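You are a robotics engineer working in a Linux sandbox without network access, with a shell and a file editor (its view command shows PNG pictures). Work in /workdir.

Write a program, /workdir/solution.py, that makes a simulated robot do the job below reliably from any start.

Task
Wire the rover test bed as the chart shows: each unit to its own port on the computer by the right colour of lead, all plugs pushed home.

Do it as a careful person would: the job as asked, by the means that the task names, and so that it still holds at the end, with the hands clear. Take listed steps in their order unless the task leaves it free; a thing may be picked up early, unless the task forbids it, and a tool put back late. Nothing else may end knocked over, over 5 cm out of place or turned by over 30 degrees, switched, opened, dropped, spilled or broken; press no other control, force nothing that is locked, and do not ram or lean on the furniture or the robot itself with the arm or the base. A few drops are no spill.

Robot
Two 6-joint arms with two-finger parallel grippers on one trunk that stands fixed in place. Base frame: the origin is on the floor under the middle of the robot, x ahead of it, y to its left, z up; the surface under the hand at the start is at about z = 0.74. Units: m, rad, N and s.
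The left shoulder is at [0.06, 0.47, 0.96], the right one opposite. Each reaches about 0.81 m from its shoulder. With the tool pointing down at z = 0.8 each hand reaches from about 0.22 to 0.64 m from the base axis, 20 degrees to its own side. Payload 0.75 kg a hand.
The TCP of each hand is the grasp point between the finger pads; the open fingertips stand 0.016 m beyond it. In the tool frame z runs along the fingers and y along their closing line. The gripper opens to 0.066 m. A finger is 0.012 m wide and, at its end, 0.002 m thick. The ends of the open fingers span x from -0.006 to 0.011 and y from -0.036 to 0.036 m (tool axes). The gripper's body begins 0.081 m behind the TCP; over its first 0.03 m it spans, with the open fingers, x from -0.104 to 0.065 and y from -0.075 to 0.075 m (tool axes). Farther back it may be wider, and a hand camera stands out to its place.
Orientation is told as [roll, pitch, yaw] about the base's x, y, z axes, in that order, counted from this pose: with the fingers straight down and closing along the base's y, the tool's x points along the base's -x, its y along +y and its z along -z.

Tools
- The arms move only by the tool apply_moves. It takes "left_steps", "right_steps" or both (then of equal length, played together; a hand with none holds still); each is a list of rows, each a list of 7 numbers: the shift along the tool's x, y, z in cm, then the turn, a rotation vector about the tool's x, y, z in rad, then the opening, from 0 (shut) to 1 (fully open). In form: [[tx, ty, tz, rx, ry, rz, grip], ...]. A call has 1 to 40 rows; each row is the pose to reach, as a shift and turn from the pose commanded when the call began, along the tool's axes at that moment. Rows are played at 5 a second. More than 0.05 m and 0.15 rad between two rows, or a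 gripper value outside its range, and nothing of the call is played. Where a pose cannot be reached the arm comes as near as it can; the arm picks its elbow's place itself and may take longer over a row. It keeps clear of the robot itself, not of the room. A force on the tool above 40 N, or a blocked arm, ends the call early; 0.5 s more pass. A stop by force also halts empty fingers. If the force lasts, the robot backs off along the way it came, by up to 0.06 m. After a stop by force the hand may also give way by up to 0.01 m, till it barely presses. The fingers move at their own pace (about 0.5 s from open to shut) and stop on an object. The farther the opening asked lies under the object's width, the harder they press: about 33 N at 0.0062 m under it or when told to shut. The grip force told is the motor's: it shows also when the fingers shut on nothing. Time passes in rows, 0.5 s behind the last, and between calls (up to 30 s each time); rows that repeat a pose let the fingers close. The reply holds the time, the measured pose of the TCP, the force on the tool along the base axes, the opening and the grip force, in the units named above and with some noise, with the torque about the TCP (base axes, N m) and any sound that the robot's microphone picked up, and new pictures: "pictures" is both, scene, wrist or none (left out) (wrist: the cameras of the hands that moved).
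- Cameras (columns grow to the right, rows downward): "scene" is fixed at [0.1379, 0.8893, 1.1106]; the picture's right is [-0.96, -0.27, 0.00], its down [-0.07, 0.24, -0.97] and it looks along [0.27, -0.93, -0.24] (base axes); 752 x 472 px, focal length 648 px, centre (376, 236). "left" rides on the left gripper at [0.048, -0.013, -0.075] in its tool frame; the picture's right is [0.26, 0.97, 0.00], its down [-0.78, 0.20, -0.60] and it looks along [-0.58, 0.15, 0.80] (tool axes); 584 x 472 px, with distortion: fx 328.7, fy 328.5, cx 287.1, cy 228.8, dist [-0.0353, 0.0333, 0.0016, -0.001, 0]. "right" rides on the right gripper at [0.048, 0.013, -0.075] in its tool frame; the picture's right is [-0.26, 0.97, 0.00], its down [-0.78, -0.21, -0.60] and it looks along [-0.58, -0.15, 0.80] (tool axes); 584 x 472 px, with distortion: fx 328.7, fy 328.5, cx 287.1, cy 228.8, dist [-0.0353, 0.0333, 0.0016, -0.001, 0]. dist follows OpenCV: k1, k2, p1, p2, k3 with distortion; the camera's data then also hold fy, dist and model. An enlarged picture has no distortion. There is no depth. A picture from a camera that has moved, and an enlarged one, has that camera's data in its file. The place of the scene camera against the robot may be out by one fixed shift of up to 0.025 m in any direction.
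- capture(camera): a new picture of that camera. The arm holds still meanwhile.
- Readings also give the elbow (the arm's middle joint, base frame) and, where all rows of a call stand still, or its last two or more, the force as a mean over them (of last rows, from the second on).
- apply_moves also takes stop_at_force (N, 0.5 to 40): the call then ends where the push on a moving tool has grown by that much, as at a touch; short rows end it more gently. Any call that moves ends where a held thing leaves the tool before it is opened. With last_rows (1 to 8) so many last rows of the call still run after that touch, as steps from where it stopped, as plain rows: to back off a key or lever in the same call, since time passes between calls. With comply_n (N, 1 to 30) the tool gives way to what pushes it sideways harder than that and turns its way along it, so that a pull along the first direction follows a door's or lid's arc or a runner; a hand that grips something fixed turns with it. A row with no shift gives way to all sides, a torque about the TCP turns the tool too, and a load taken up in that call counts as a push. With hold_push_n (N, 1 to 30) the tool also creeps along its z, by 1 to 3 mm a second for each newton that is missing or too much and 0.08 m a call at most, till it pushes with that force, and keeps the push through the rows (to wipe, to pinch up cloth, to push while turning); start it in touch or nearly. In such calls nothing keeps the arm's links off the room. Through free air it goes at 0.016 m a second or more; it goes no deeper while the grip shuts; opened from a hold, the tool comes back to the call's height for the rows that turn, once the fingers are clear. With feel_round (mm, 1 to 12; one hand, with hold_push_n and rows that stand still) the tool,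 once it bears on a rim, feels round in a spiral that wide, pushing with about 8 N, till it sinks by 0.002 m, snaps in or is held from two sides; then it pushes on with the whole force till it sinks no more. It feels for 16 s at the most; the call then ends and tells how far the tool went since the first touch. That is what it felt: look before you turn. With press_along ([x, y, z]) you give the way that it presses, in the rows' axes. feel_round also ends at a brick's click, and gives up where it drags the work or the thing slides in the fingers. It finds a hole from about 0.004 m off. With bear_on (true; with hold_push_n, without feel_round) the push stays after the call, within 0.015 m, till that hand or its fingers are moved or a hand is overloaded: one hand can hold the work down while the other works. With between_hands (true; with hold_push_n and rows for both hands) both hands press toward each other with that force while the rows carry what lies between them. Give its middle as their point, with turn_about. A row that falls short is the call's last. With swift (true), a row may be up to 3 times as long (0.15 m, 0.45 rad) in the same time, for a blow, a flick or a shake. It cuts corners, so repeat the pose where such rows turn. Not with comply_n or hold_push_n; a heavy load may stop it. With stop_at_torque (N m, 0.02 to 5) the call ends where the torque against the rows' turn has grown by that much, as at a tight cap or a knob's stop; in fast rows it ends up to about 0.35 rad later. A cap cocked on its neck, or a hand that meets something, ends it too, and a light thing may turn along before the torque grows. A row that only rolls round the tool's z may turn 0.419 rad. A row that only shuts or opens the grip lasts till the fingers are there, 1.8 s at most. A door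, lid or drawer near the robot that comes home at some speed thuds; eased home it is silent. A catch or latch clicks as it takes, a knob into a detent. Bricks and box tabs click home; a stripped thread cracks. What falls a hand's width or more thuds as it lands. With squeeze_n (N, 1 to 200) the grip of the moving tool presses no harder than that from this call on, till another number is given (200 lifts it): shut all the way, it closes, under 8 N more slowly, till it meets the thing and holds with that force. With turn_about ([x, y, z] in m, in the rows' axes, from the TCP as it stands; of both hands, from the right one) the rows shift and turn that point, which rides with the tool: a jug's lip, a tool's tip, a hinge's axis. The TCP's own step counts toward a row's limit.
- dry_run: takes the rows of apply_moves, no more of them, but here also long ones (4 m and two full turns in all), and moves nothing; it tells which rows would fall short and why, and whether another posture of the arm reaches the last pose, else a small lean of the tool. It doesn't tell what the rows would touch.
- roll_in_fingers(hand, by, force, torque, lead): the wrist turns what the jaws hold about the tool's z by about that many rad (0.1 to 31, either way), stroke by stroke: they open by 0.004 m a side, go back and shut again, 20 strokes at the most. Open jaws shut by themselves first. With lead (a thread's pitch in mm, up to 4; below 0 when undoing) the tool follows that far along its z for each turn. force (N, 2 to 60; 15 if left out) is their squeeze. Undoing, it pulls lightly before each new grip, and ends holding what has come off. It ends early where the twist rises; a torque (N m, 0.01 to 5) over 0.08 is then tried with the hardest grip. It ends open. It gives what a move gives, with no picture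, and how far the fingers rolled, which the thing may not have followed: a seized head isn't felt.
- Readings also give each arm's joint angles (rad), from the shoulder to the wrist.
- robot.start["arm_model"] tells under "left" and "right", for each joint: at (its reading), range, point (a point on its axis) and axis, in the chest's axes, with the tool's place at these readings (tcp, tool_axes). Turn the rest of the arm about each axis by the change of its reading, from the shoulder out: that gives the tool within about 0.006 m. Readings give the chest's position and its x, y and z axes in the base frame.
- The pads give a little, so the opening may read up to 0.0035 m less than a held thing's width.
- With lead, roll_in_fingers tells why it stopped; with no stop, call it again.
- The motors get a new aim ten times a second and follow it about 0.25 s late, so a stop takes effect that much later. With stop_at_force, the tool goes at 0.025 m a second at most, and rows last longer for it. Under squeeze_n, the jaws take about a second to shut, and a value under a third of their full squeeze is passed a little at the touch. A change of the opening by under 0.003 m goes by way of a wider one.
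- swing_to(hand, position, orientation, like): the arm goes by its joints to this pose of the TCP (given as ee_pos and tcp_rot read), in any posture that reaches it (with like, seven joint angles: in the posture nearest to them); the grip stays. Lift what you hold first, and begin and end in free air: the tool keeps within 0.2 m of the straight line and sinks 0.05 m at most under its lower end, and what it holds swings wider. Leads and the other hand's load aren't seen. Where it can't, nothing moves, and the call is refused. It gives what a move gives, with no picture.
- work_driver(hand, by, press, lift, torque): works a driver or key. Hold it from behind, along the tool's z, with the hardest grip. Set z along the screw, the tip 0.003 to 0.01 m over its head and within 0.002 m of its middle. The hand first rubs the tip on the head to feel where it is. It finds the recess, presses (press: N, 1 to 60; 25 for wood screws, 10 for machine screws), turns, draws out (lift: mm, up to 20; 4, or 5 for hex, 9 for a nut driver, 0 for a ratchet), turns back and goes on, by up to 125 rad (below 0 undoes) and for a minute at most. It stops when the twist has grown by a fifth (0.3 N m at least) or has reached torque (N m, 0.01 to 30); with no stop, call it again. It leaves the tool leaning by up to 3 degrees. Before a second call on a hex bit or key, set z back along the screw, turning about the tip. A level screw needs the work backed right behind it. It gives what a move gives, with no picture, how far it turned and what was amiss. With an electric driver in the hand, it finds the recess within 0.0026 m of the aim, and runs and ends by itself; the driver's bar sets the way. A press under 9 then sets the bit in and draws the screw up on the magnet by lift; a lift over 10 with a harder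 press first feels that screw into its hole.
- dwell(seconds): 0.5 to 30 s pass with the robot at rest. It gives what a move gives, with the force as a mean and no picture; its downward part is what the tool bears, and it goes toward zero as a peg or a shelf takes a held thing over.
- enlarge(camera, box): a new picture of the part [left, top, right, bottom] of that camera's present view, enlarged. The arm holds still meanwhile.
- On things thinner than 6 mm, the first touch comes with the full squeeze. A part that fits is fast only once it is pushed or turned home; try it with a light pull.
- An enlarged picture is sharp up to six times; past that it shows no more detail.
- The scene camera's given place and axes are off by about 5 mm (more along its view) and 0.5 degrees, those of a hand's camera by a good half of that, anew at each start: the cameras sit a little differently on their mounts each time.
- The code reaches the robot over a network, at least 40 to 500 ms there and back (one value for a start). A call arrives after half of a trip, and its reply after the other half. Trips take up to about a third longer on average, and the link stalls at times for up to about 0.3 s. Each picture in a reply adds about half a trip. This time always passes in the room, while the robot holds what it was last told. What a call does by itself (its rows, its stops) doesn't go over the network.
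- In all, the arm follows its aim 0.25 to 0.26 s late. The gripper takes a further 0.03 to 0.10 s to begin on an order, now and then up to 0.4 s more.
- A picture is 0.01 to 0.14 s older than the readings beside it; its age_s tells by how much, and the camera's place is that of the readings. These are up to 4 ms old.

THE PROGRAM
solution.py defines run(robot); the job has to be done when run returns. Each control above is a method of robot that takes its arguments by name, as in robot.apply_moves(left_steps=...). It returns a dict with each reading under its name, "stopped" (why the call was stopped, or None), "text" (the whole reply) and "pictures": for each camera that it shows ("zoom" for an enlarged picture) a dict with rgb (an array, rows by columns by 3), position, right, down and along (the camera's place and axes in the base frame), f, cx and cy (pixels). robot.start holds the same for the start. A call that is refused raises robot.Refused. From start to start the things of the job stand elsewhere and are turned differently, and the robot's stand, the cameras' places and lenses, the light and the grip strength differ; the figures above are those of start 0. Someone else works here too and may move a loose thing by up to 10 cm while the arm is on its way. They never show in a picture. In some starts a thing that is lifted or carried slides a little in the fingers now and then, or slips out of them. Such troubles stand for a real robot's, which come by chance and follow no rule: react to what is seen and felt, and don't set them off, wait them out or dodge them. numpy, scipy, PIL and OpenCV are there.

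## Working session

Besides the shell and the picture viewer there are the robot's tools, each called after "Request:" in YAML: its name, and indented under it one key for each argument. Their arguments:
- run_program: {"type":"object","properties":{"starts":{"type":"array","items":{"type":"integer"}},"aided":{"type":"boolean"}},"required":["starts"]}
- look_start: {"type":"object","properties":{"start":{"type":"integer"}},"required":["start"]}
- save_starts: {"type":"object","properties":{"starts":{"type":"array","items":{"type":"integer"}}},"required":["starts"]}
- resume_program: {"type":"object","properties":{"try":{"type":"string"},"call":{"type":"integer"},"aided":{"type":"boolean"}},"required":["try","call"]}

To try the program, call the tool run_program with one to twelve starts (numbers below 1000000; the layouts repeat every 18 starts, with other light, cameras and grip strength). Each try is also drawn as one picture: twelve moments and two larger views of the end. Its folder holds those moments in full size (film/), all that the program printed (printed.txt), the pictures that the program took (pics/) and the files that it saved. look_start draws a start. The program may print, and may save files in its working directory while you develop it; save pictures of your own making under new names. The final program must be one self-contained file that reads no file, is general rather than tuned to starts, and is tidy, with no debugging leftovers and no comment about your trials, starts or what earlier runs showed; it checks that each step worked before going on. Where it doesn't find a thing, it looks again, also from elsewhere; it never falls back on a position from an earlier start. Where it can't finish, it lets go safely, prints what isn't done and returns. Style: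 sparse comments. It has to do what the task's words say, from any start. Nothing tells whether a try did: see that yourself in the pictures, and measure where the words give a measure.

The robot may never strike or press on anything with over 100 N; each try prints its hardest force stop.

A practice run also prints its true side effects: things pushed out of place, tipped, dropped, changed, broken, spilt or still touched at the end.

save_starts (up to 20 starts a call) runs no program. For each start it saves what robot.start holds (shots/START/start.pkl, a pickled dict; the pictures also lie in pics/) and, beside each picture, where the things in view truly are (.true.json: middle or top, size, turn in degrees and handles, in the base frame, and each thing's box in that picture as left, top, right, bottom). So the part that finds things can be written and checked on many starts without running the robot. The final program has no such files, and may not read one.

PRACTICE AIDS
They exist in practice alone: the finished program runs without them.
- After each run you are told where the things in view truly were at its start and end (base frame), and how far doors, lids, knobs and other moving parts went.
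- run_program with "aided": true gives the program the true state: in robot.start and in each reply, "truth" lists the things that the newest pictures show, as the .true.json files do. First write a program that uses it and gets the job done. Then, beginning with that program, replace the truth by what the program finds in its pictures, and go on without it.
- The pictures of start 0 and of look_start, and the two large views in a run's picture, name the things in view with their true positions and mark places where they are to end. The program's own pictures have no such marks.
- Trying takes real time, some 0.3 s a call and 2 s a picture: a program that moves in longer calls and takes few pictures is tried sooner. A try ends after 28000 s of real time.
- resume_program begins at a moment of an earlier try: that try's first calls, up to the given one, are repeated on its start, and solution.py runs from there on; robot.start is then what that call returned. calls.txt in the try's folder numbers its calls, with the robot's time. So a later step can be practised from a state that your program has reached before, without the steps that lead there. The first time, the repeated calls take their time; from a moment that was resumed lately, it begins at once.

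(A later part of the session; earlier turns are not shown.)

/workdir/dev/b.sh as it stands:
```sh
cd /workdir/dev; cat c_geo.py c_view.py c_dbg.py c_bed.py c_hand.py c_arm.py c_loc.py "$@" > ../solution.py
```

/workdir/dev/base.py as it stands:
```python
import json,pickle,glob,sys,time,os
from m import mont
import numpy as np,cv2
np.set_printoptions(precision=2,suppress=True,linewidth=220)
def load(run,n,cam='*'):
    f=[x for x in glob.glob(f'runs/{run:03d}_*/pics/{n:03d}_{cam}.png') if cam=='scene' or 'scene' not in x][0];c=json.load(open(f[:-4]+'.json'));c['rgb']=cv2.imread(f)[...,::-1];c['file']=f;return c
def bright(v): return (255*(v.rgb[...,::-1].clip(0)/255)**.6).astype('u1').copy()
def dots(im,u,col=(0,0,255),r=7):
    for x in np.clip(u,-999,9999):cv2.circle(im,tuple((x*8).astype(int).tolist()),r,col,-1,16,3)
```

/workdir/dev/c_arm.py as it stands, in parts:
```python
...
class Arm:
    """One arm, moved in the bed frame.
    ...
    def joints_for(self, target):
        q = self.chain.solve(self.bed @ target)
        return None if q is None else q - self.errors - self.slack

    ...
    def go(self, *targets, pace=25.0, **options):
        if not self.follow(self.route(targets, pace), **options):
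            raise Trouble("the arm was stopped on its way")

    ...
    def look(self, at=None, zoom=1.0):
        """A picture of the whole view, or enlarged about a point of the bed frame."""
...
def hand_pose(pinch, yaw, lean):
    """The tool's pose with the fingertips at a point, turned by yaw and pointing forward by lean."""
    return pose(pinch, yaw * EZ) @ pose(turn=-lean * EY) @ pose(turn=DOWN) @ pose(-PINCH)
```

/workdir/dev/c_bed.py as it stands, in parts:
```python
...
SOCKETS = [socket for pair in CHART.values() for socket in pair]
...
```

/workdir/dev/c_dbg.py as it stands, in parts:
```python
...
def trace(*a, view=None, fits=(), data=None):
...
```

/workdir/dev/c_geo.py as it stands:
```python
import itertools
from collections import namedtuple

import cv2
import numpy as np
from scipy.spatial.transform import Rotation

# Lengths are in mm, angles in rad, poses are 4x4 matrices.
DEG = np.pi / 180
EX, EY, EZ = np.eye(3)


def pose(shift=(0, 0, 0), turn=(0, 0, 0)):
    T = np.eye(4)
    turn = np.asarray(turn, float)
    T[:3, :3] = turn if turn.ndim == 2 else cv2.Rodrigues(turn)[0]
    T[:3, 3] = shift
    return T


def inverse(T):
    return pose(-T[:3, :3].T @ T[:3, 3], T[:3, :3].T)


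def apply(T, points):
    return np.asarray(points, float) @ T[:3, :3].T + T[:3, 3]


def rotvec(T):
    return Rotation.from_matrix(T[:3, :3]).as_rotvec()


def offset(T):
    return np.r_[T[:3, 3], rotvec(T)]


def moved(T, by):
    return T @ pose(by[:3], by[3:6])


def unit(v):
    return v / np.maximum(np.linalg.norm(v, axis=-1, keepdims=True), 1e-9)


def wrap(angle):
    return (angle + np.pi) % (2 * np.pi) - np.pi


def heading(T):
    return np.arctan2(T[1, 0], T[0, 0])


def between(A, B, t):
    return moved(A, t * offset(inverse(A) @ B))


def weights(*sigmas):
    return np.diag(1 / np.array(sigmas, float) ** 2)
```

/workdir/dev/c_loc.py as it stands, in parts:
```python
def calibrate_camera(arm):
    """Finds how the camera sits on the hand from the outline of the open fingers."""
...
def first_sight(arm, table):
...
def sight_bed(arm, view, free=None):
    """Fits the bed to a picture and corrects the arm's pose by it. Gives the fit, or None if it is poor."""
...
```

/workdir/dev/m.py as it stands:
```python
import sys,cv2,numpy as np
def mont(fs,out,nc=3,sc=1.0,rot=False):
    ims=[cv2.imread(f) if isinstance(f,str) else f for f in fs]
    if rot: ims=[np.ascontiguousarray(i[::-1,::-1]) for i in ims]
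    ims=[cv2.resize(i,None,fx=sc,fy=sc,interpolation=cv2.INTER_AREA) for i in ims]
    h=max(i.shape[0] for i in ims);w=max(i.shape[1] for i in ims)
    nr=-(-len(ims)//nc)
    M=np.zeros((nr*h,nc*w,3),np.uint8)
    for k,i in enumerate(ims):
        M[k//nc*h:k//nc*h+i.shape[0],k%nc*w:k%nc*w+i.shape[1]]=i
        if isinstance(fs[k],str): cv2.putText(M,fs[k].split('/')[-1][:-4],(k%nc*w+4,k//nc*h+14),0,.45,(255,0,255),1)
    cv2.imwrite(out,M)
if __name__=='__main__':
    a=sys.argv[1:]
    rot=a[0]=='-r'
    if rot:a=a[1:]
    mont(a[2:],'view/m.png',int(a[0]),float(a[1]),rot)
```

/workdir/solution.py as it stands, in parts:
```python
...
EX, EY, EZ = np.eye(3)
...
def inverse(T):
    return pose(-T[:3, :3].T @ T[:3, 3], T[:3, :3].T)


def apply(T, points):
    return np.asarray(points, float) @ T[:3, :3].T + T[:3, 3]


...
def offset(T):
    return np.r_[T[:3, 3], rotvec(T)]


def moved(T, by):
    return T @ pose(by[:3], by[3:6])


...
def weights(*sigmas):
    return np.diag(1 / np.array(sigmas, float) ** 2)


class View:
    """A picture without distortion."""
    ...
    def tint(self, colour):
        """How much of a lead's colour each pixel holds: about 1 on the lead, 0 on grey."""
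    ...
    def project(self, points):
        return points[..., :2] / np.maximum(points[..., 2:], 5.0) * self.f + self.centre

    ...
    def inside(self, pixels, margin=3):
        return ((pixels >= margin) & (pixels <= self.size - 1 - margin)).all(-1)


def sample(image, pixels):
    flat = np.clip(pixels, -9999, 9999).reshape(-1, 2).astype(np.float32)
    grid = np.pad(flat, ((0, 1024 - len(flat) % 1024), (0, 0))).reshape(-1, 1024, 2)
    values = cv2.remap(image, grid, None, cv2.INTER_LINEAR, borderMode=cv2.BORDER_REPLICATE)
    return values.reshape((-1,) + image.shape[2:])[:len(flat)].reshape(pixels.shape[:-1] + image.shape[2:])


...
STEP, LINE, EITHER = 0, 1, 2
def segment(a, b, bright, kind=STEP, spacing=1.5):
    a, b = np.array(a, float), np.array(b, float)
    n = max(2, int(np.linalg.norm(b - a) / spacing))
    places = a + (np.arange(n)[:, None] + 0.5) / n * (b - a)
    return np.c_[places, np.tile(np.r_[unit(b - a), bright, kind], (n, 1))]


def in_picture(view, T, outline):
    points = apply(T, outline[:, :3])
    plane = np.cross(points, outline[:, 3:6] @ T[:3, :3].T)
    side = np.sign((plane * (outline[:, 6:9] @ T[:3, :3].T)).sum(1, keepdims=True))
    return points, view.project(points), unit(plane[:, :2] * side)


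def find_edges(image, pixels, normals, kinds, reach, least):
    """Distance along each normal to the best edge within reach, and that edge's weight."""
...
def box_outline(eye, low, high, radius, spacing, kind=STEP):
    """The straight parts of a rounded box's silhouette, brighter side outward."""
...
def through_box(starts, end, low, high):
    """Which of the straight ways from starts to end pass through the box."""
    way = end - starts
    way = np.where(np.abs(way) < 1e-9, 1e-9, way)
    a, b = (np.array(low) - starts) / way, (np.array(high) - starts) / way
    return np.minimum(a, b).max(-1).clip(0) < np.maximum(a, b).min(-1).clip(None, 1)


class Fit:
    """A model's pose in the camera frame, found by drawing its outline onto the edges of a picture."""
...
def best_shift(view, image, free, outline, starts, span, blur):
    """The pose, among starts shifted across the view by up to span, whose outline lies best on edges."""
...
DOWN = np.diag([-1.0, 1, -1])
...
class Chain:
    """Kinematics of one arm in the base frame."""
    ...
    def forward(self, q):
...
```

```bash
cd /workdir; cat > dev/an12.py <<'E'
from base import *
sys.path.insert(0,'.')
from solution import *
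st=pickle.load(open('shots/0/start.pkl','rb'))
ch=Chain(st["arm_model"]["left"],np.array(st["chest position"])*1000)
L=pickle.load(open('runs/010_start0/log.pkl','rb'))
rpy=lambda T:Rotation.from_matrix(T[:3,:3]@DOWN).as_euler('xyz')*1e3
for i in range(2,60):
    side,before,goal,q,aim,fr,way,run=L[i]
    A=ch.forward(aim)[0];A0=ch.forward(L[i-1][4])[0]
    qq=np.r_[aim[:3],q[3:]]
    B=ch.forward(qq)[0]
    print(A[:3,3].round(1),rpy(A).round(1),'row',(offset(inverse(A0)@A)[3:]*1e3).round(1),'diff',(rpy(B)-rpy(A)).round(1),'tool',(offset(inverse(A)@B)[3:]*1e3).round(1),((q-before)*1e3).round()[3:])
print(q)
E
python3 dev/an12.py; sed -n 1,8p runs/010_start0/calls.txt | cut -c1-400
```

```text
[465. 253. 880.] [  -0. -620.    0.] row [-10.  10.  -0.] diff [-1.5  3.4  4.9] tool [-1.3  3.4 -4. ] [ 17.   3. -26.]
[461. 251. 868.] [  10. -600.  -10.] row [-4.3 20.   8.3] diff [5.2 4.8 1.2] tool [-5.8  4.8 -0.9] [-2. -1.  6.]
[464. 247. 872.] [  -0. -610.  -10.] row [ 10.  -10.   -0.1] diff [ 5.3  4.  -1.4] tool [-4.5  4.   1.1] [ 0. -4. -5.]
[467. 246. 883.] [ -10. -630.   -0.] row [  4.2 -20.   -8. ] diff [4.4 8.9 2.2] tool [-5.7  8.9 -1.9] [ 7. 12. -3.]
[465. 256. 867.] [  -0. -600.   10.] row [-15.8  30.   -8.3] diff [4.2 7.  3.1] tool [-5.9  7.  -2.5] [ -1. -17.   8.]
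[465. 250. 869.] [  10. -610.  -20.] row [  7.1 -10.1  24.6] diff [-1.8  6.  12.5] tool [ -5.4   6.1 -10.2] [-16.   0.   6.]
[460. 248. 878.] [ -10. -620.    0.] row [  8.5 -10.  -16.3] diff [ 6.3  4.5 -8.6] tool [-1.4  4.5  7. ] [2. 3. 1.]
[460. 248. 878.] [ -10. -620.    0.] row [-0.  0. -0.] diff [ 6.5  4.5 -8.6] tool [-1.5  4.6  6.9] [ 0.  0. -0.]
[458. 249. 876.] [  -0. -620.  -10.] row [-4.2  0.   8.1] diff [ 2.1  9.6 -2.7] tool [-0.6  9.6  2.2] [-4.  0.  6.]
[456. 250. 866.] [  10. -600.  -10.] row [-10.   20.    0.1] diff [ 3.3 -1.1 -0.9] tool [-2.8 -1.1  0.7] [-17.  -0.  24.]
[465. 251. 870.] [  -0. -610.   -0.] row [  4.3 -10.   -8.3] diff [4.3 4.8 3.9] tool [-6.5  4.8 -3.2] [ 19.   0. -24.]
[465. 246. 881.] [ -10. -630.  -10.] row [ 15.8 -20.    8.2] diff [1.9 8.9 0.9] tool [-2.4  8.9 -0.8] [  9.  -1. -19.]
[469. 252. 882.] [ -20. -630.   20.] row [ -7.7  -0.4 -24.2] diff [ 5.9  5.8 -9.9] tool [-0.2  5.9  7.9] [ 1. -2.  0.]
[463. 250. 870.] [  10. -610.  -10.] row [-12.6  20.1  24.3] diff [ 0.3 -1.4 -3.1] tool [ 1.5 -1.4  2.5] [-24.   2.  24.]
[466. 246. 872.] [   0. -610.   -0.] row [ 4.3  0.  -8.2] diff [-6.8  3.5  7.9] tool [ 2.3  3.5 -6.5] [ 30.   6. -12.]
[467. 245. 882.] [ -10. -630.  -10.] row [ 15.8 -20.    8.2] diff [-3.1  2.4  8.1] tool [-1.7  2.3 -6.6] [-11.  -5.  -6.]
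[466. 253. 877.] [ -10. -620.   10.] row [-11.7   9.8 -16.3] diff [ 3.5  3.3 -0.2] tool [-3.4  3.3  0.2] [-3. -3.  7.]
[464. 248. 869.] [  10. -610.  -20.] row [-2.7 10.  24.5] diff [-1.6  7.7  3.8] tool [-0.6  7.7 -3.1] [ 3. -0. -8.]
[460. 248. 878.] [  -0. -620.  -10.] row [  4.2 -10.   -8.2] diff [-0.3  8.4 -1.7] tool [1.3 8.4 1.4] [ 5.  7. -0.]
[463. 249. 871.] [  -0. -610.   -0.] row [-5.8 10.  -8.2] diff [3.6 6.5 3.8] tool [-5.8  6.5 -3.1] [-5.  2. 15.]
[461. 254. 867.] [  10. -600.   -0.] row [-10.   10.    0.1] diff [ 7.4  2.9 -2.8] tool [-5.8  2.8  2.3] [-7. -0. -0.]
[463. 252. 878.] [  -0. -620.   -0.] row [ 10.  -20.   -0.1] diff [1.9 1.3 1.1] tool [-2.6  1.3 -0.9] [-3.  0. -1.]
[467. 251. 872.] [  -0. -610.    0.] row [ 0. 10. -0.] diff [-1.   0.5  2.7] tool [-0.6  0.5 -2.2] [ 12.  -8. -13.]
[466. 247. 878.] [ -10. -620.   -0.] row [ 10.  -10.    0.1] diff [0.9 5.6 2.9] tool [-2.6  5.6 -2.4] [10.  5. -6.]
[461. 248. 879.] [ -10. -620.   -0.] row [0. 0. 0.] diff [ 4.7  9.  -0.1] tool [-4.7  9.   0. ] [-1.  4.  5.]
[461. 249. 879.] [ -10. -620.    0.] row [-0. -0. -0.] diff [5.4 9.6 1.4] tool [-6.2  9.6 -1.2] [-0. -0. -0.]
[468. 249. 874.] [   0. -610.   10.] row [-15.8  10.   -8.2] diff [-3.1 -2.1  4.1] tool [ 0.8 -2.1 -3.3] [-4.  5.  7.]
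[469. 248. 884.] [ -10. -630.   -0.] row [ 15.8 -20.    8.2] diff [0.1 5.2 9.1] tool [-5.5  5.2 -7.4] [  5.  -0. -16.]
[466. 254. 878.] [ -10. -620.   10.] row [-5.9  9.9 -8.2] diff [5.6 3.6 0.2] tool [-5.7  3.6 -0.2] [-12. -11.  12.]
[468. 252. 872.] [  -0. -610.    0.] row [-4.2 10.   8.1] diff [-2.5  4.   6.1] tool [-1.  4. -5.] [ 11.  -3. -10.]
[461. 251. 881.] [  -0. -620.  -10.] row [  5.8 -10.    8.2] diff [-0.2  0.   0.4] tool [-0.   0.  -0.3] [-11.   7.   3.]
[467. 252. 885.] [ -10. -630.   -0.] row [  4.2 -10.   -8.1] diff [-1.5  5.   8.2] tool [-3.4  4.9 -6.7] [11. -0. -8.]
[469. 253. 872.] [  -0. -610.    0.] row [-10.   20.   -0.1] diff [3.5 3.5 3.3] tool [-5.4  3.5 -2.7] [-2. -4.  1.]
[469. 253. 872.] [  -0. -610.    0.] row [-0.  0.  0.] diff [3.5 3.5 3.2] tool [-5.4  3.5 -2.6] [-0. -0. -0.]
[460. 249. 879.] [   0. -620.  -10.] row [  5.8 -10.    8.2] diff [ 5.4  9.3 -7.5] tool [-1.1  9.3  6.1] [ 0.  8. -0.]
[460. 248. 879.] [ -10. -620.   -0.] row [ 4.2 -0.  -8.1] diff [ 2.   6.6 -5.3] tool [1.  6.7 4.3] [-2. -7. 12.]
[462. 253. 878.] [  -0. -620.    0.] row [-10.   0.  -0.] diff [ 0.  -0.3 -2.4] tool [ 1.4 -0.3  2. ] [-21.  -0.  14.]
[463. 250. 872.] [   0. -610.    0.] row [-0. 10. -0.] diff [ 3.7  1.9 -5.3] tool [-0.7  1.9  4.3] [11.  0. -7.]
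[465. 245. 871.] [  -0. -610.   -0.] row [ 0. -0.  0.] diff [ 2.5  3.6 -3.5] tool [-0.5  3.6  2.9] [ 7.  7. -0.]
[466. 251. 877.] [ -10. -620.   10.] row [  4.2 -10.   -8.1] diff [2.5 2.7 0.9] tool [-3.   2.7 -0.7] [-7. -7.  4.]
[461. 247. 881.] [  -0. -620.  -10.] row [ 1.6  0.1 16.3] diff [0.6 6.4 3.6] tool [-2.7  6.4 -2.9] [ 17.  15. -19.]
[462. 247. 881.] [ -10. -620.   -0.] row [ 4.2 -0.  -8.1] diff [ 8.   7.6 -2.7] tool [-6.4  7.6  2.2] [ 4. -2. -4.]
[462. 254. 868.] [  -0. -600.   10.] row [-15.7  20.   -8.3] diff [ 2.4 -1.1 -0.9] tool [-2.  -1.1  0.7] [-23. -16.  30.]
[462. 248. 871.] [  10. -610.  -20.] row [  7.1 -10.1  24.6] diff [3.9 8.9 1.7] tool [-4.8  8.9 -1.3] [  9.   8. -23.]
[469. 252. 878.] [ -10. -620.   10.] row [  2.7 -10.  -24.5] diff [-0.5  4.4  5.1] tool [-2.5  4.4 -4.2] [ 7. -5. -1.]
[469. 252. 878.] [  -0. -620.   -0.] row [-4.2  0.   8.1] diff [-0.7  0.6  3.9] tool [-1.6  0.6 -3.2] [-9.  4.  0.]
[458. 248. 880.] [ -10. -620.   -0.] row [10.  0.  0.] diff [ 8.4  3.6 -6.9] tool [-4.4  3.6  5.6] [-4.  3. 15.]
[459. 254. 869.] [  10. -600.   -0.] row [-20.  20.  -0.] diff [-2.2  5.5  6.6] tool [-1.5  5.5 -5.4] [ 7. -1.  4.]
[468. 250. 875.] [   0. -610.   10.] row [  4.3 -10.   -8.3] diff [-4.5  2.1  0.2] tool [ 4.4  2.1 -0.1] [ 16.   2. -25.]
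[464. 248. 881.] [  -0. -620.  -10.] row [ 11.5 -10.   16.3] diff [-0.7 -1.1 -1.6] tool [ 1.6 -1.1  1.3] [-14.  -2.  -1.]
[455. 245. 884.] [ -10. -620.    0.] row [ 4.2 -0.1 -8.1] diff [ 13.1   2.6 -12.2] tool [-6.   2.6  9.9] [ 0. 16. 15.]
[456. 251. 873.] [  -0. -600.   10.] row [-15.7  20.   -8.3] diff [3.8 3.8 1. ] tool [-4.3  3.8 -0.8] [ 7. -6. 11.]
[463. 264. 869.] [  10. -600.   -0.] row [-4.4 -0.   8.3] diff [-0.5  5.4 11.3] tool [-5.9  5.5 -9.3] [ -9. -25. -19.]
[464. 263. 880.] [ -10. -620.   10.] row [ 14.3 -20.   -8.2] diff [-1.2 10.1  0.7] tool [ 0.8 10.1 -0.7] [ 13.  -9. -20.]
[460. 245. 867.] [  -0. -610.   -0.] row [-4.2 10.   8.1] diff [ 4.5  5.3 -0. ] tool [-4.5  5.3  0. ] [-40.  21.  72.]
[461. 251. 873.] [ -10. -620.   10.] row [  4.2 -10.   -8.1] diff [3.3 7.5 2.2] tool [-4.6  7.5 -1.9] [-0. -8. -4.]
[457. 257. 881.] [ -10. -620.   10.] row [-0. -0. -0.] diff [1.3 6.6 1.6] tool [-2.3  6.6 -1.4] [ 22.   4. -31.]
[457. 251. 875.] [  -0. -610.   -0.] row [-4.2 10.   8.1] diff [-0.4  5.1  3.9] tool [-1.8  5.1 -3.2] [2. 8. 5.]
[ 0.65  0.25  2.04 -0.82  0.5   1.33]
1 3.0 s apply_moves
2 4.1 s apply_moves
3 5.1 s apply_moves
4 6.0 s apply_moves
5 7.0 s apply_moves
6 8.0 s apply_moves
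7 9.0 s apply_moves
8 9.9 s apply_moves
```

```bash
cd /workdir; cat > dev/x1.py <<'E'
def run(robot):
    arms = [Arm(robot, s) for s in ("left", "right")]
    for a in arms:
        a.go(hand_pose((330, 400 * a.sign, 1000), 0, 0))
    truth = [t for t in robot.start["truth"] if "plug" in t["name"]]
    for a in arms:
        a.go(hand_pose((380, 480 * a.sign, 860), 20 * DEG * a.sign, 0))
        calibrate_camera(a)
        a.go(hand_pose((370, 100 * a.sign, 900), -10 * DEG * a.sign, 10 * DEG))
        first_sight(a, 740)
        for s in sorted(SOCKETS, key=lambda s: -s.y * a.sign):
            T = hand_pose((-45, s.y, 45), 0, 35 * DEG)
            if a.joints_for(T) is None or s.y * a.sign < 0: continue
            a.go(T)
            sight_bed(a, a.look())
            v = a.look((0, s.y, 42), 2.3)
            f = sight_bed(a, v)
            trace("label", s, view=v, fits=[f] if f else [], data=dict(socket=tuple(s)))
        for t in truth:
            P = inverse(a.bed) @ pose(np.array(t["centre"]) * 1e3, (t["yaw"] + 90) * DEG * EZ)
            if t["centre"][1] * a.sign < 0: continue
            for lean, h, dy in ((30, 40, 0), (15, 30, -50 * a.sign)):
                T = hand_pose(P[:3, 3] + h * EZ, heading(P) + dy * DEG, lean * DEG)
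                if a.joints_for(T) is None: continue
                try: a.go(*([pose(40 * EZ) @ a.tool] if h == 40 else []), T)
                except Trouble as e:
                    print(e); continue
                sight_bed(a, a.look())
                v = a.look(P[:3, 3], 2.5)
                trace("plug", t["name"], view=v, data=dict(colour=t["name"].split()[0], camera=a.camera, plug=P))
        trace(offset(a.bed), a.errors / DEG)
        a.go(pose(80 * EZ) @ a.tool, inverse(a.bed) @ hand_pose((330, 400 * a.sign, 1000), 0, 0))
E
sh dev/b.sh x1.py
```

```text
(no output)
```

Request:
run_program:
  starts: [1,3]
  aided: true

```text
start 1: the program ran to its end; ended at 123 s after 84 calls; force stops 0; side effects: none; picture: runs/011_start1/film.png
truly, at the start (base frame, m): blue lead middle [0.299, -0.107, 0.744]; blue plug middle [0.361, -0.003, 0.747], turned -61.0 degrees; blue plug middle [0.421, -0.119, 0.747], turned -65.0 degrees; red lead middle [0.305, 0.34, 0.743]; red plug middle [0.425, 0.344, 0.747], turned -121.0 degrees; red plug middle [0.358, 0.233, 0.747], turned -121.0 degrees; green lead middle [0.334, -0.118, 0.743]; green plug middle [0.441, -0.055, 0.747], turned -92.0 degrees; green plug middle [0.425, -0.187, 0.747], turned -88.0 degrees; yellow lead middle [0.334, 0.144, 0.743]; yellow plug middle [0.425, 0.23, 0.747], turned -83.0 degrees; yellow plug middle [0.44, 0.1, 0.747], turned -83.0 degrees
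truly, at the end (base frame, m): blue lead middle [0.299, -0.107, 0.744]; blue plug middle [0.361, -0.003, 0.747], turned -61.0 degrees; blue plug middle [0.421, -0.119, 0.747], turned -65.0 degrees; red lead middle [0.305, 0.34, 0.743]; red plug middle [0.425, 0.344, 0.747], turned -121.0 degrees; red plug middle [0.358, 0.233, 0.747], turned -121.0 degrees; green lead middle [0.334, -0.118, 0.743]; green plug middle [0.441, -0.055, 0.747], turned -92.0 degrees; green plug middle [0.425, -0.187, 0.747], turned -88.0 degrees; yellow lead middle [0.334, 0.144, 0.743]; yellow plug middle [0.425, 0.23, 0.747], turned -83.0 degrees; yellow plug middle [0.44, 0.1, 0.747], turned -83.0 degrees
.1   0.04]
#13 label Socket(unit='computer', label='POWER', y=23, shape='round')
#14 bed left 1 188 0.87 [0.9  0.26 0.81] [-0.   -0.22 -0.07]
#15 plug red plug
#16 bed left 3 422 0.74 [ 0.84 -0.03 -1.5 ] [-0.21 -0.55 -0.05]
#17 plug red plug
#18 bed left 1 310 0.95 [ 0.91 -0.01  0.71] [ 0.   -0.23  0.08]
#19 plug red plug
#20 bed left 1 282 0.86 [ 0.24  0.43 -0.47] [ 0.08 -0.03  0.09]
#21 plug red plug
#22 bed left 1 194 0.92 [0.2  0.25 0.54] [ 0.13 -0.05 -0.02]
#23 plug yellow plug
#24 bed left 1 374 0.98 [ 0.23  0.45 -0.07] [ 0.02  0.04 -0.02]
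#25 plug yellow plug
#26 bed left 1 189 0.97 [0.4  0.09 0.23] [-0.01 -0.1  -0.01]
#27 plug yellow plug
#28 bed left 1 300 0.87 [ 1.15  0.47 -1.71] [-0.28 -0.5  -0.27]
#29 plug yellow plug
 [545.01  29.68 742.03   0.     0.     0.  ] [-0.01  0.23 -0.67  0.11 -1.45 -0.6 ]
 fingers right 1.00 [-1.75  2.6  -3.8   0.   -0.   -0.  ]
#30 first right 213 0.94 2 [537.13  44.36 751.69   0.05  -0.02  -0.02]
#31 bed right 1 127 0.92 [ 4.75 -0.73  0.77] [-0.72 -0.63 -0.58]
#32 bed right 1 231 0.86 [-0.57  0.4   0.14] [-0.11  0.11 -0.36]
#33 label Socket(unit='radio', label='RADIO', y=-295, shape='flat')
#34 bed right 1 144 0.90 [ 0.59 -0.24  0.08] [ 0.02 -0.03  0.1 ]
#35 bed right 3 185 0.71 [-0.22 -0.08 -0.05] [0.02 0.01 0.02]
#36 label Socket(unit='motor', label='MOTOR', y=-180, shape='round')
#37 bed right 1 164 0.96 [-0.13 -0.23  0.72] [-0.08 -0.1   0.04]
#38 bed right 1 237 0.86 [-0.31  0.17  0.02] [0.1  0.06 0.08]
#39 label Socket(unit='computer', label='DRIVE', y=-69, shape='round')
#40 bed right 1 185 0.98 [ 0.89 -0.32  0.24] [ 0.03 -0.19 -0.11]
#41 bed right 1 296 1.00 [-0.38  0.19 -0.43] [ 0.05 -0.21 -0.09]
#42 label Socket(unit='computer', label='RADIO', y=-23, shape='flat')
#43 bed right 1 307 0.96 [0.28 0.38 0.16] [ 0.09 -0.04  0.04]
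#44 plug blue plug
#45 bed right 1 184 0.91 [ 1.23 -0.13 -0.19] [ 0.11 -0.28  0.25]
#46 plug blue plug
#47 bed right 1 201 0.95 [-1.11  0.12 -0.37] [-0.04  0.13  0.01]
#48 plug blue plug
#49 bed right 1 432 0.87 [ 0.31 -0.49 -0.01] [-0.05 -0.08  0.16]
#50 plug blue plug
#51 bed right 1 147 0.95 [ 0.23 -0.08  0.76] [-0.01 -0.07 -0.01]
#52 plug green plug
#53 bed right 1 344 0.87 [ 0.41 -0.38 -0.02] [-0.   -0.08  0.13]
#54 plug green plug
#55 bed right 1 165 0.89 [-0.11 -0.34 -0.32] [-0.09  0.04  0.04]
#56 plug green plug
#57 bed right 1 396 0.90 [-0.04 -0.22  0.07] [-0.02  0.03  0.08]
#58 plug green plug
 [528.11  28.06 740.06  -0.    -0.    -0.01] [-0.03  0.16 -0.2  -0.31  2.93 -0.96]

start 3: the program ran to its end; ended at 117 s after 72 calls; force stops 0; side effects: none; picture: runs/011_start3/film.png
truly, at the start (base frame, m): blue lead middle [0.357, 0.023, 0.743]; blue plug middle [0.455, 0.093, 0.747], turned -87.0 degrees; blue plug middle [0.462, -0.037, 0.747], turned -87.0 degrees; red lead middle [0.266, 0.374, 0.743]; red plug middle [0.344, 0.47, 0.747], turned -64.0 degrees; red plug middle [0.368, 0.365, 0.747], turned -57.0 degrees; green lead middle [0.25, -0.004, 0.742]; green plug middle [0.361, 0.04, 0.747], turned -102.0 degrees; green plug middle [0.335, -0.087, 0.747], turned -101.0 degrees; yellow lead middle [0.348, 0.252, 0.743]; yellow plug middle [0.461, 0.302, 0.747], turned -92.0 degrees; yellow plug middle [0.434, 0.179, 0.747], turned -96.0 degrees
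truly, at the end (base frame, m): blue lead middle [0.357, 0.023, 0.743]; blue plug middle [0.455, 0.093, 0.747], turned -87.0 degrees; blue plug middle [0.462, -0.037, 0.747], turned -87.0 degrees; red lead middle [0.266, 0.374, 0.743]; red plug middle [0.344, 0.47, 0.747], turned -64.0 degrees; red plug middle [0.368, 0.365, 0.747], turned -57.0 degrees; green lead middle [0.25, -0.004, 0.742]; green plug middle [0.361, 0.04, 0.747], turned -102.0 degrees; green plug middle [0.335, -0.087, 0.747], turned -101.0 degrees; yellow lead middle [0.348, 0.252, 0.743]; yellow plug middle [0.461, 0.302, 0.747], turned -92.0 degrees; yellow plug middle [0.434, 0.179, 0.747], turned -96.0 degrees
 fingers left 1.00 [-1.22 -1.3  -1.19  0.   -0.    0.  ]
#1 first left 293 0.98 4 [541.67 133.23 745.34   0.02  -0.02   0.01]
#2 bed left 2 115 0.91 [-5.91  4.72  0.72] [ 0.53 -0.32  0.95]
#3 bed left 3 185 0.77 [-0.12 -0.24  0.05] [0.06 0.08 0.  ]
#4 label Socket(unit='battery', label='BATTERY', y=295, shape='round')
#5 bed left 1 152 0.93 [ 1.05  0.56 -0.37] [ 0.23 -0.02  0.07]
#6 bed left 1 230 0.86 [-0.04 -0.02 -0.11] [-0.03  0.   -0.09]
#7 label Socket(unit='camera', label='CAMERA', y=180, shape='square')
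#8 bed left 1 167 0.97 [ 0.45  0.52 -0.29] [ 0.1  -0.03 -0.02]
#9 bed left 1 228 0.84 [-0.14 -0.01  0.02] [-0.1   0.08 -0.04]
#10 label Socket(unit='computer', label='CAMERA', y=69, shape='square')
#11 bed left 1 197 1.00 [ 0.23  0.21 -0.25] [-0.01 -0.06  0.06]
#12 bed left 1 291 0.98 [ 0.11 -0.11 -0.12] [-0.05 -0.08  0.05]
#13 label Socket(unit='computer', label='POWER', y=23, shape='round')
#14 bed left 1 187 0.99 [-0.29 -0.27 -0.17] [ 0.02  0.07 -0.08]
#15 plug blue plug
#16 bed left 1 231 0.86 [-0.31 -0.65  0.31] [-0.24  0.08 -0.07]
#17 plug blue plug
#18 bed left 3 0 0.00 [0. 0. 0.] [0. 0. 0.]
#19 plug red plug
#20 bed left 1 192 0.84 [-0.45 -1.28  0.08] [-0.29  0.14 -0.04]
#21 plug red plug
#22 bed left 1 91 0.94 [-0.12  0.08 -0.07] [ 0.06  0.04 -0.06]
#23 plug red plug
#24 bed left 1 204 0.94 [-0.24 -0.7  -0.17] [-0.16  0.08  0.02]
#25 plug red plug
#26 bed left 1 251 0.97 [ 0.59 -0.54 -0.03] [-0.08 -0.09 -0.07]
#27 plug green plug
#28 bed left 3 158 0.79 [ 0.53 -0.18 -0.65] [-0.06 -0.19 -0.14]
#29 plug green plug
#30 bed left 1 151 0.96 [0.24 0.07 0.  ] [-0.17  0.01  0.17]
#31 plug yellow plug
#32 bed left 1 350 0.92 [-0.14 -0.16 -0.28] [-0.28  0.02 -0.1 ]
#33 plug yellow plug
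#34 bed left 1 192 0.98 [0.22 0.21 0.15] [ 0.03 -0.05 -0.06]
#35 plug yellow plug
#36 bed left 3 331 0.79 [ 0.25 -0.19 -0.29] [-0.17 -0.09 -0.11]
#37 plug yellow plug
 [530.01 121.28 739.63   0.     0.    -0.01] [ 0.16  0.08 -0.16  2.33  0.05 -1.82]
 fingers right 1.00 [ 2.17 -1.65  3.09 -0.    0.   -0.  ]
#38 first right 175 0.78 1 [533.29 127.44 737.77  -0.01   0.01   0.01]
#39 bed right 3 0 0.00 [0. 0. 0.] [0. 0. 0.]
#40 plug blue plug
#41 bed right 3 0 0.00 [0. 0. 0.] [0. 0. 0.]
#42 plug blue plug
#43 bed right 3 0 0.00 [0. 0. 0.] [0. 0. 0.]
#44 plug green plug
#45 bed right 3 0 0.00 [0. 0. 0.] [0. 0. 0.]
#46 plug green plug
 [0. 0. 0. 0. 0. 0.] [0. 0. 0. 0. 0. 0.]
```

```bash
cd /workdir; d=runs/011_start1/dbg; python3 dev/m.py 3 1 $d/015.jpg $d/017.jpg $d/025.jpg $d/044.jpg $d/046.jpg $d/050.jpg $d/052.jpg $d/054.jpg $d/035.jpg
```

```text
(no output)
```

View /workdir/view/m.png

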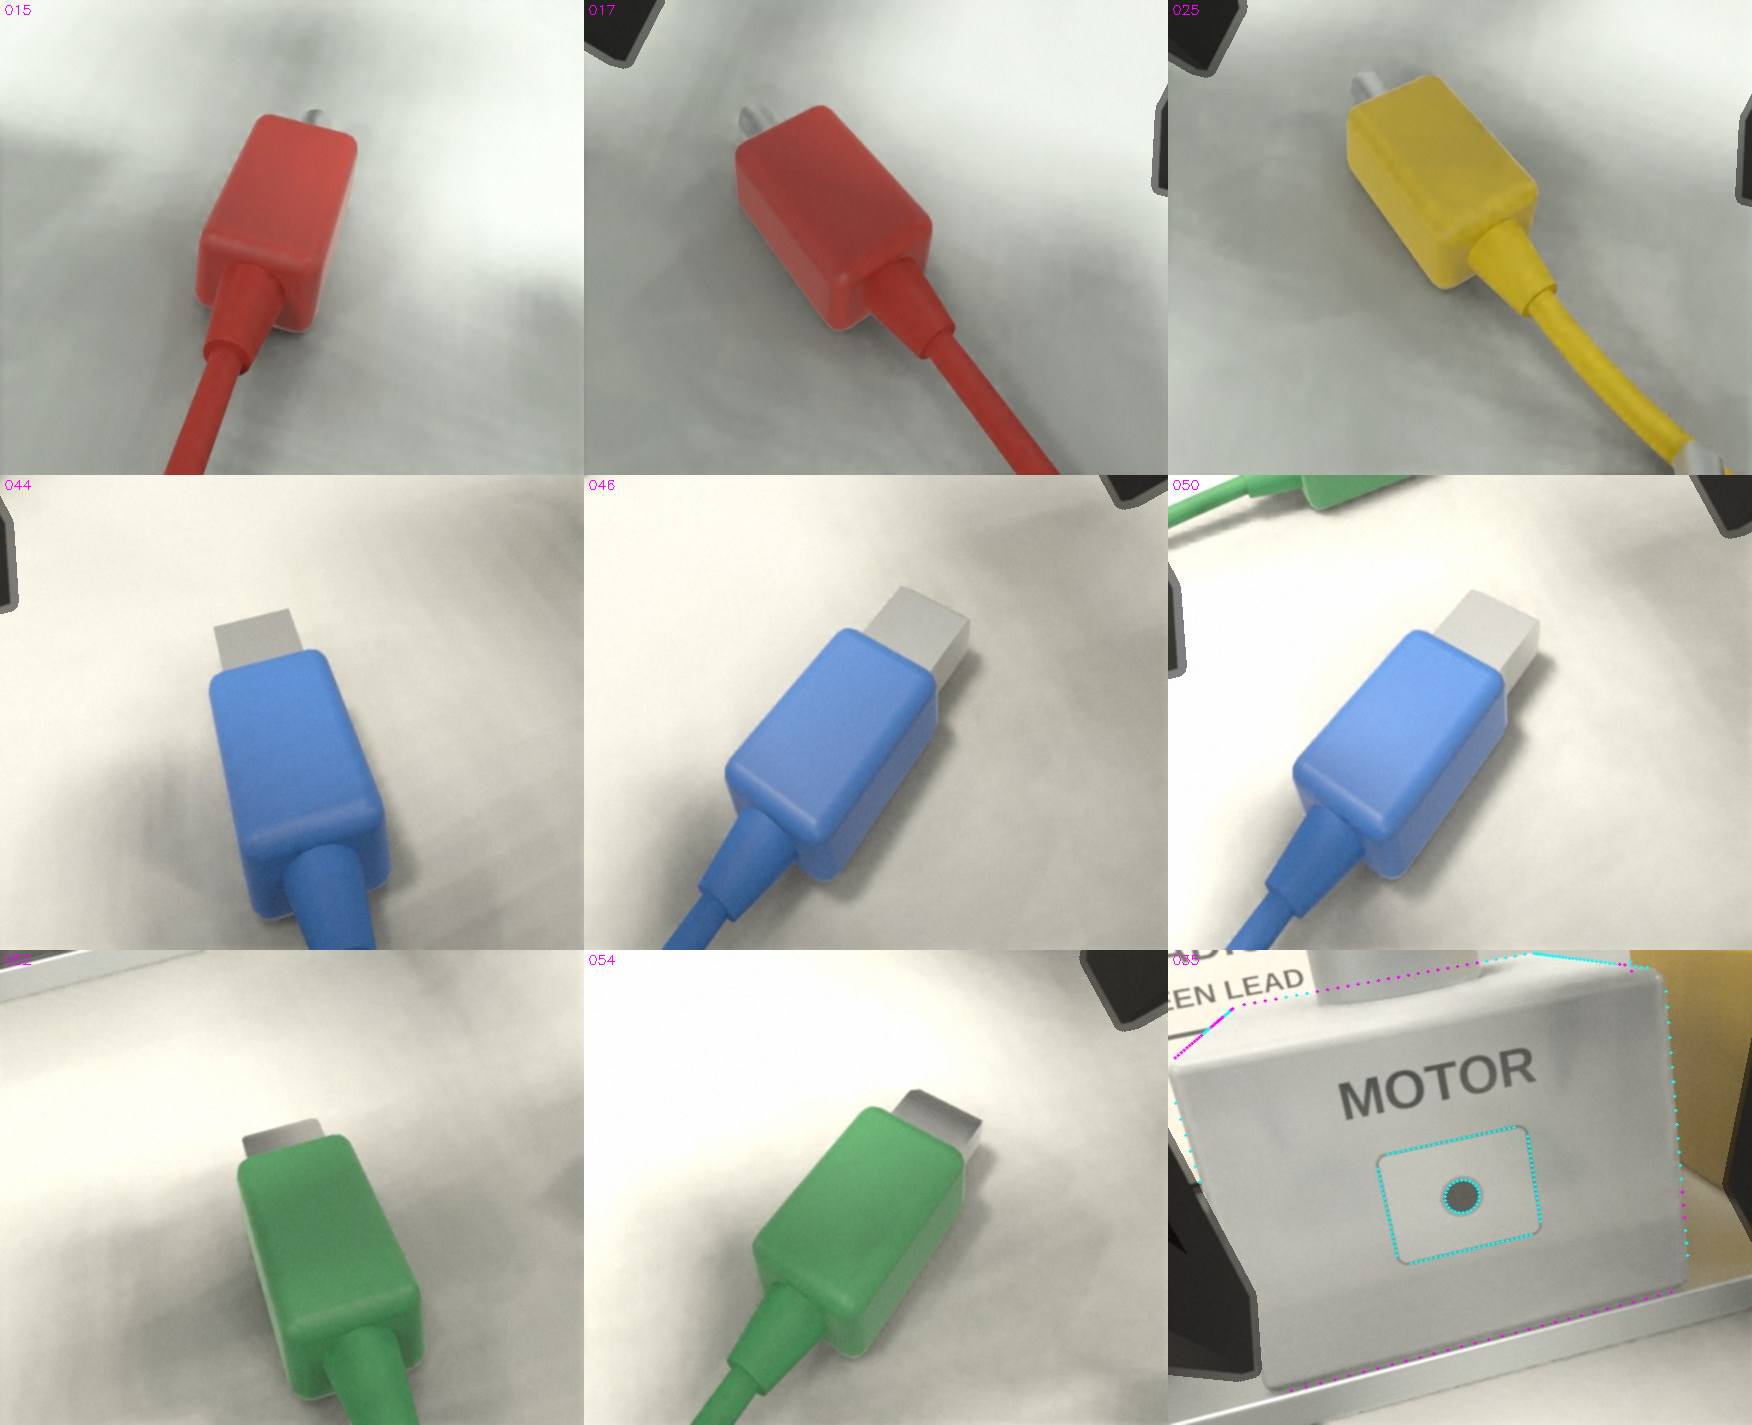

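```bash
cd /workdir; cat >> dev/base.py <<'E'
def dbg(f):
    sys.path.insert(0,'.')
    import solution as S
    d=pickle.load(open(f,'rb'));raw=dict(d['raw'],rgb=cv2.imdecode(d['raw']['rgb'],1))
    v=S.View(raw);v.free=np.unpackbits(d['free'])[:v.grey.size].reshape(v.grey.shape).astype('f4')
    return d,v
E
cat > dev/an13.py <<'E'
from base import *
sys.path.insert(0,'.')
from solution import *
from scipy.optimize import least_squares
def outl(eye,p,sp=.7):
    L,H,rho,r1,r2=p;B=12
    rim=box_outline(eye,(-L,-8.5,-H),(0,8.5,H),rho,sp)
    rim=rim[~through_box(rim[:,:3],eye,(-L-25,-5.5,-5.5),(-L-.5,5.5,5.5))]
    rows=[rim]
    r=r1+(r2-r1)*(-L-eye[0])/B
    for w in(1,-1):
        a=np.arctan2(eye[2],eye[1])+w*np.arccos(np.clip(r/np.hypot(eye[1],eye[2]),-1,1));o=np.array([0,np.cos(a),np.sin(a)])
        s=segment(-L*EX+o*r1,(-L-B)*EX+o*r2,o,STEP,sp)[:-2]
        s=s[~through_box(s[:,:3]+(s[:,:3]-eye),eye,(-L,-8.5,-H),(0,8.5,H))]
        rows.append(s)
    return np.vstack(rows)
D=[]
p=np.array([26,7,2,4.5,3.])
ims=[]
for f in sorted(glob.glob('runs/011_*/dbg/*.pkl')):
    d,v=dbg(f)
    if 'plug' not in d:continue
    im=-np.minimum(v.tint(d['colour']),1.)
    T=inverse(d['camera'])@d['plug']@pose(14*EX)
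    T=best_shift(v,im,v.free,outl(inverse(T)[:3,3],p),[pose(z*EZ)@T for z in(-10,-5,0,5,10)],15,5)
    F=Fit(v,im,v.free,lambda e,r:outl(e,p),T,T,weights(10,10,10,.1,.1,.1),(15,10,8,6,5),.1)
    t=v.tint(d['colour']);c=v.project(apply(F.pose,(-13,0,7))).astype(int)
    print(f[9:],d['colour'],F.count,round(F.share,2),offset(inverse(d['plug'])@d['camera']@F.pose)*[1,1,1,57,57,57],t[c[1],c[0]].round(2),v.tone[c[1],c[0]],np.quantile(t,.7).round(2))
    if F.share>.3:D.append([v,im,F.pose,d,f])
for it in range(4):
    obs=[]
    for v,im,T,d,f in D:
        o=outl(inverse(T)[:3,3],p);pts,px,n=in_picture(v,T,o);ds,st=find_edges(im,px,n,o[:,9],6,.1)
        ok=(st>0)&v.inside(px)&(sample(v.free,px)>.5)
        obs.append((o[ok],(px+ds[:,None]*n)[ok]))
    def res(x):
        r=[]
        for k,((v,im,T,d,f),(o0,u)) in enumerate(zip(D,obs)):
            T=moved(T,x[5+6*k:11+6*k]);o=outl(inverse(T)[:3,3],x[:5],2)
            i=np.linalg.norm((o0[:,None,:9]-o[None,:,:9])*([1]*3+[20]*6),axis=2).argmin(1)
            _,px,n=in_picture(v,T,o[i]);r.append(((u-px)*n).sum(1))
        return np.concatenate(r)
    sp=np.zeros((sum(len(o[0]) for o in obs),5+6*len(D)));sp[:,:5]=1;i=0
    for k,o in enumerate(obs):sp[i:i+len(o[0]),5+6*k:11+6*k]=1;i+=len(o[0])
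    s=least_squares(res,np.r_[p,np.zeros(6*len(D))],loss='soft_l1',f_scale=.5,jac_sparsity=sp,x_scale='jac',max_nfev=15)
    p=s.x[:5]
    for k,e in enumerate(D):e[2]=moved(e[2],s.x[5+6*k:11+6*k])
    print(p,np.median(abs(s.fun)))
for v,im,T,d,f in D:
    print(f[9:],d['colour'],offset(inverse(d['plug'])@d['camera']@T)*[1,1,1,57,57,57],(d['camera']@T)[2,3].round(1))
pickle.dump([(f,T) for v,im,T,d,f in D],open('dev/plugs.pkl','wb'))
E
python3 dev/an13.py
```

```text
start1/dbg/015.pkl red 116 0.91 [19.58  3.39  2.4   0.56 -5.55 -0.75] 0.89 [0.66 0.2  0.19] 0.0
start1/dbg/017.pkl red 111 0.87 [19.55  4.11  1.68 -4.29 -5.38  2.28] 0.87 [0.49 0.15 0.13] 0.0
start1/dbg/019.pkl red 117 0.91 [21.59  3.72  2.76  0.88 -5.64 -1.24] 0.86 [0.58 0.19 0.17] 0.0
start1/dbg/021.pkl red 112 0.89 [21.04  3.91  2.6  -3.8  -5.4   2.21] 0.9 [0.56 0.16 0.15] 0.01
start1/dbg/023.pkl yellow 125 0.99 [22.69 -1.64  2.71  0.18 -4.93 -1.08] 1.01 [0.9  0.73 0.17] 0.06
start1/dbg/025.pkl yellow 114 0.9 [21.65 -1.22  3.49 -4.51 -6.28  2.69] 0.88 [0.79 0.64 0.19] 0.05
start1/dbg/027.pkl yellow 123 0.98 [23.64 -0.63  2.09  1.89 -4.61 -0.57] 1.03 [0.94 0.77 0.17] 0.06
start1/dbg/029.pkl yellow 106 0.85 [24.23 -1.15  1.3  -3.87 -5.39  1.88] 0.93 [0.84 0.67 0.18] 0.05
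start1/dbg/044.pkl blue 116 0.95 [ 6.15  1.89  0.01  0.16 -5.06 -0.37] 0.91 [0.24 0.44 0.82] 0.0
start1/dbg/046.pkl blue 116 0.9 [ 6.38  1.08 -0.28  4.17 -0.67 -1.05] 0.82 [0.31 0.48 0.83] 0.0
start1/dbg/048.pkl blue 102 0.87 [ 4.09  2.81  1.1  -2.67 -4.52 -0.15] 0.91 [0.23 0.41 0.77] 0.01
start1/dbg/050.pkl blue 111 0.87 [ 5.55  3.33 -1.2   1.91  0.02  0.05] 0.75 [0.38 0.58 0.94] 0.0
start1/dbg/052.pkl green 110 0.9 [ 6.27 -2.05  1.13 -1.77 -4.28  0.33] 0.72 [0.21 0.42 0.26] 0.03
start1/dbg/054.pkl green 106 0.82 [ 7.23 -2.46  0.56  5.49 -2.21 -1.35] 0.82 [0.25 0.5  0.28] 0.0
start1/dbg/056.pkl green 112 0.92 [ 5.81  0.41  1.41 -2.41 -4.08  1.13] 0.75 [0.21 0.42 0.26] 0.01
start1/dbg/058.pkl green 114 0.89 [ 8.03  0.24 -1.38  2.09  0.05  0.31] 0.78 [0.3  0.59 0.36] 0.0
start3/dbg/015.pkl blue 115 0.99 [ 7.1  -7.02  0.69 -0.08 -4.41 -0.65] 0.91 [0.22 0.39 0.75] 0.01
start3/dbg/017.pkl blue 116 0.91 [ 7.31 -7.43 -0.33 -3.76 -0.15 -0.05] 0.92 [0.25 0.41 0.79] 0.01
start3/dbg/019.pkl red 123 0.97 [11.77 -5.6   0.51 -0.13 -3.91 -1.15] 0.88 [0.66 0.21 0.18] 0.0
start3/dbg/021.pkl red 115 0.91 [11.76 -6.56 -0.47 -2.06  0.24 -0.49] 0.9 [0.72 0.22 0.21] 0.01
start3/dbg/023.pkl red 101 0.94 [ 9.5  -4.27  0.67 -0.15 -4.12 -0.89] 0.88 [0.62 0.19 0.18] 0.0
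start3/dbg/025.pkl red 116 0.91 [ 9.66 -5.13 -0.91 -2.46  0.19 -0.22] 0.9 [0.69 0.21 0.2 ] 0.01
start3/dbg/027.pkl green 115 0.99 [10.11 -6.99 -0.25 -0.02 -3.91 -0.73] 0.78 [0.25 0.52 0.32] 0.02
start3/dbg/029.pkl green 116 0.91 [10.97 -7.82 -2.57 -2.18  1.2  -0.55] 0.8 [0.27 0.58 0.35] 0.01
start3/dbg/031.pkl yellow 127 0.99 [12.44 -7.86  0.07  0.03 -4.19 -0.68] 0.92 [0.9  0.74 0.22] 0.03
start3/dbg/033.pkl yellow 109 0.86 [11.64 -7.25  0.32 -5.49 -2.87  0.92] 0.98 [0.98 0.81 0.21] 0.03
start3/dbg/035.pkl yellow 115 0.99 [11.26 -7.65 -0.18  0.37 -4.19 -1.45] 1.0 [0.92 0.74 0.17] 0.02
start3/dbg/037.pkl yellow 115 0.91 [12.07 -8.69 -2.21 -2.44  0.43 -1.17] 1.03 [1.   0.82 0.18] 0.02
start3/dbg/040.pkl blue 110 0.85 [14.61 -1.85 -0.11 -3.01 -5.21  0.66] 0.92 [0.2  0.35 0.68] 0.02
start3/dbg/042.pkl blue 113 0.88 [13.09 -0.74 -0.65  3.48 -1.89 -0.07] 0.9 [0.2  0.35 0.67] 0.01
start3/dbg/044.pkl green 125 0.99 [18.73 -1.72  0.15 -0.67 -5.55  0.59] 0.76 [0.22 0.45 0.28] 0.03
start3/dbg/046.pkl green 108 0.84 [15.77 -1.38 -0.49  4.31 -3.01 -0.85] 0.79 [0.23 0.51 0.31] 0.03
[27.35  7.02  2.5   4.65  2.73] 0.2386714943212661
[27.47  7.02  2.5   4.65  2.72] 0.23641864727496104
[27.94  7.06  2.5   4.64  2.7 ] 0.14465788172796934
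[28.23  7.11  2.12  4.72  2.78] 0.13296005647769288
start1/dbg/015.pkl red [21.58  3.76  0.16 -0.8  -0.08  0.14] 5.1
start1/dbg/017.pkl red [22.19  2.6  -1.83  0.63 -0.34  0.39] 3.1
start1/dbg/019.pkl red [23.91  4.16  0.22 -0.79 -0.33 -0.35] 4.8
start1/dbg/021.pkl red [23.63  2.44 -0.83  0.45  0.11  0.13] 3.7
start1/dbg/023.pkl yellow [24.52 -1.26  0.76  1.13 -0.   -0.24] 5.1
start1/dbg/025.pkl yellow [24.3  -2.96  0.01  0.64 -0.1  -0.05] 4.3
start1/dbg/027.pkl yellow [25.3  -0.49  0.29  1.11 -0.05 -0.18] 5.0
start1/dbg/029.pkl yellow [26.43 -2.57 -1.37  0.16 -0.52 -0.39] 3.3
start1/dbg/044.pkl blue [ 7.64  1.65 -2.06 -0.27  0.69 -0.92] 4.9
start1/dbg/046.pkl blue [ 8.05  2.23 -3.04 -0.99 -0.37 -0.89] 3.9
start1/dbg/048.pkl blue [ 6.67  2.55 -1.92 -0.92 -0.33 -0.16] 4.9
start1/dbg/050.pkl blue [ 6.42  3.95 -2.56 -1.27 -0.46 -0.24] 4.3
start1/dbg/052.pkl green [ 9.3  -2.66 -2.27  1.8  -0.41 -0.28] 4.7
start1/dbg/054.pkl green [ 9.51 -1.05 -2.92 -0.29  0.03 -0.53] 4.0
start1/dbg/056.pkl green [ 8.83 -0.18 -2.06  1.01  0.24  0.47] 4.9
start1/dbg/058.pkl green [ 9.    0.84 -2.81 -0.96 -0.4   0.11] 4.1
start3/dbg/015.pkl blue [ 8.55 -6.92 -1.34 -0.05  0.96 -0.33] 5.3
start3/dbg/017.pkl blue [ 8.4  -8.29 -1.98  0.75 -1.03  0.33] 4.6
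start3/dbg/019.pkl red [13.22 -5.4  -1.44 -0.04  1.13 -0.62] 5.0
start3/dbg/021.pkl red [12.64 -7.12 -1.69  0.51  0.   -0.36] 4.7
start3/dbg/023.pkl red [10.78 -4.01 -1.33  0.43  1.31 -0.25] 5.2
start3/dbg/025.pkl red [10.5  -5.69 -2.09  0.46 -0.31  0.01] 4.5
start3/dbg/027.pkl green [11.56 -6.97 -2.26  0.17  1.62 -0.64] 4.8
start3/dbg/029.pkl green [11.79 -8.41 -3.81  0.66  0.73 -0.36] 3.2
start3/dbg/031.pkl yellow [13.87 -7.74 -1.88 -0.01  1.29 -0.3 ] 5.1
start3/dbg/033.pkl yellow [13.74 -8.88 -2.95  0.03  0.04 -0.37] 4.0
start3/dbg/035.pkl yellow [12.6  -7.52 -2.11  0.58  0.98 -1.04] 5.2
start3/dbg/037.pkl yellow [12.84 -9.26 -3.34  0.2   0.08 -1.04] 4.0
start3/dbg/040.pkl blue [16.49 -2.17 -2.54 -2.86  0.67  0.05] 744.5
start3/dbg/042.pkl blue [14.9   0.46 -3.48 -1.23 -0.64  0.39] 743.5
start3/dbg/044.pkl green [20.11 -1.91 -1.56 -0.79 -0.5   0.09] 745.4
start3/dbg/046.pkl green [18.02  0.07 -3.88 -0.98 -0.55  0.06] 743.1
```

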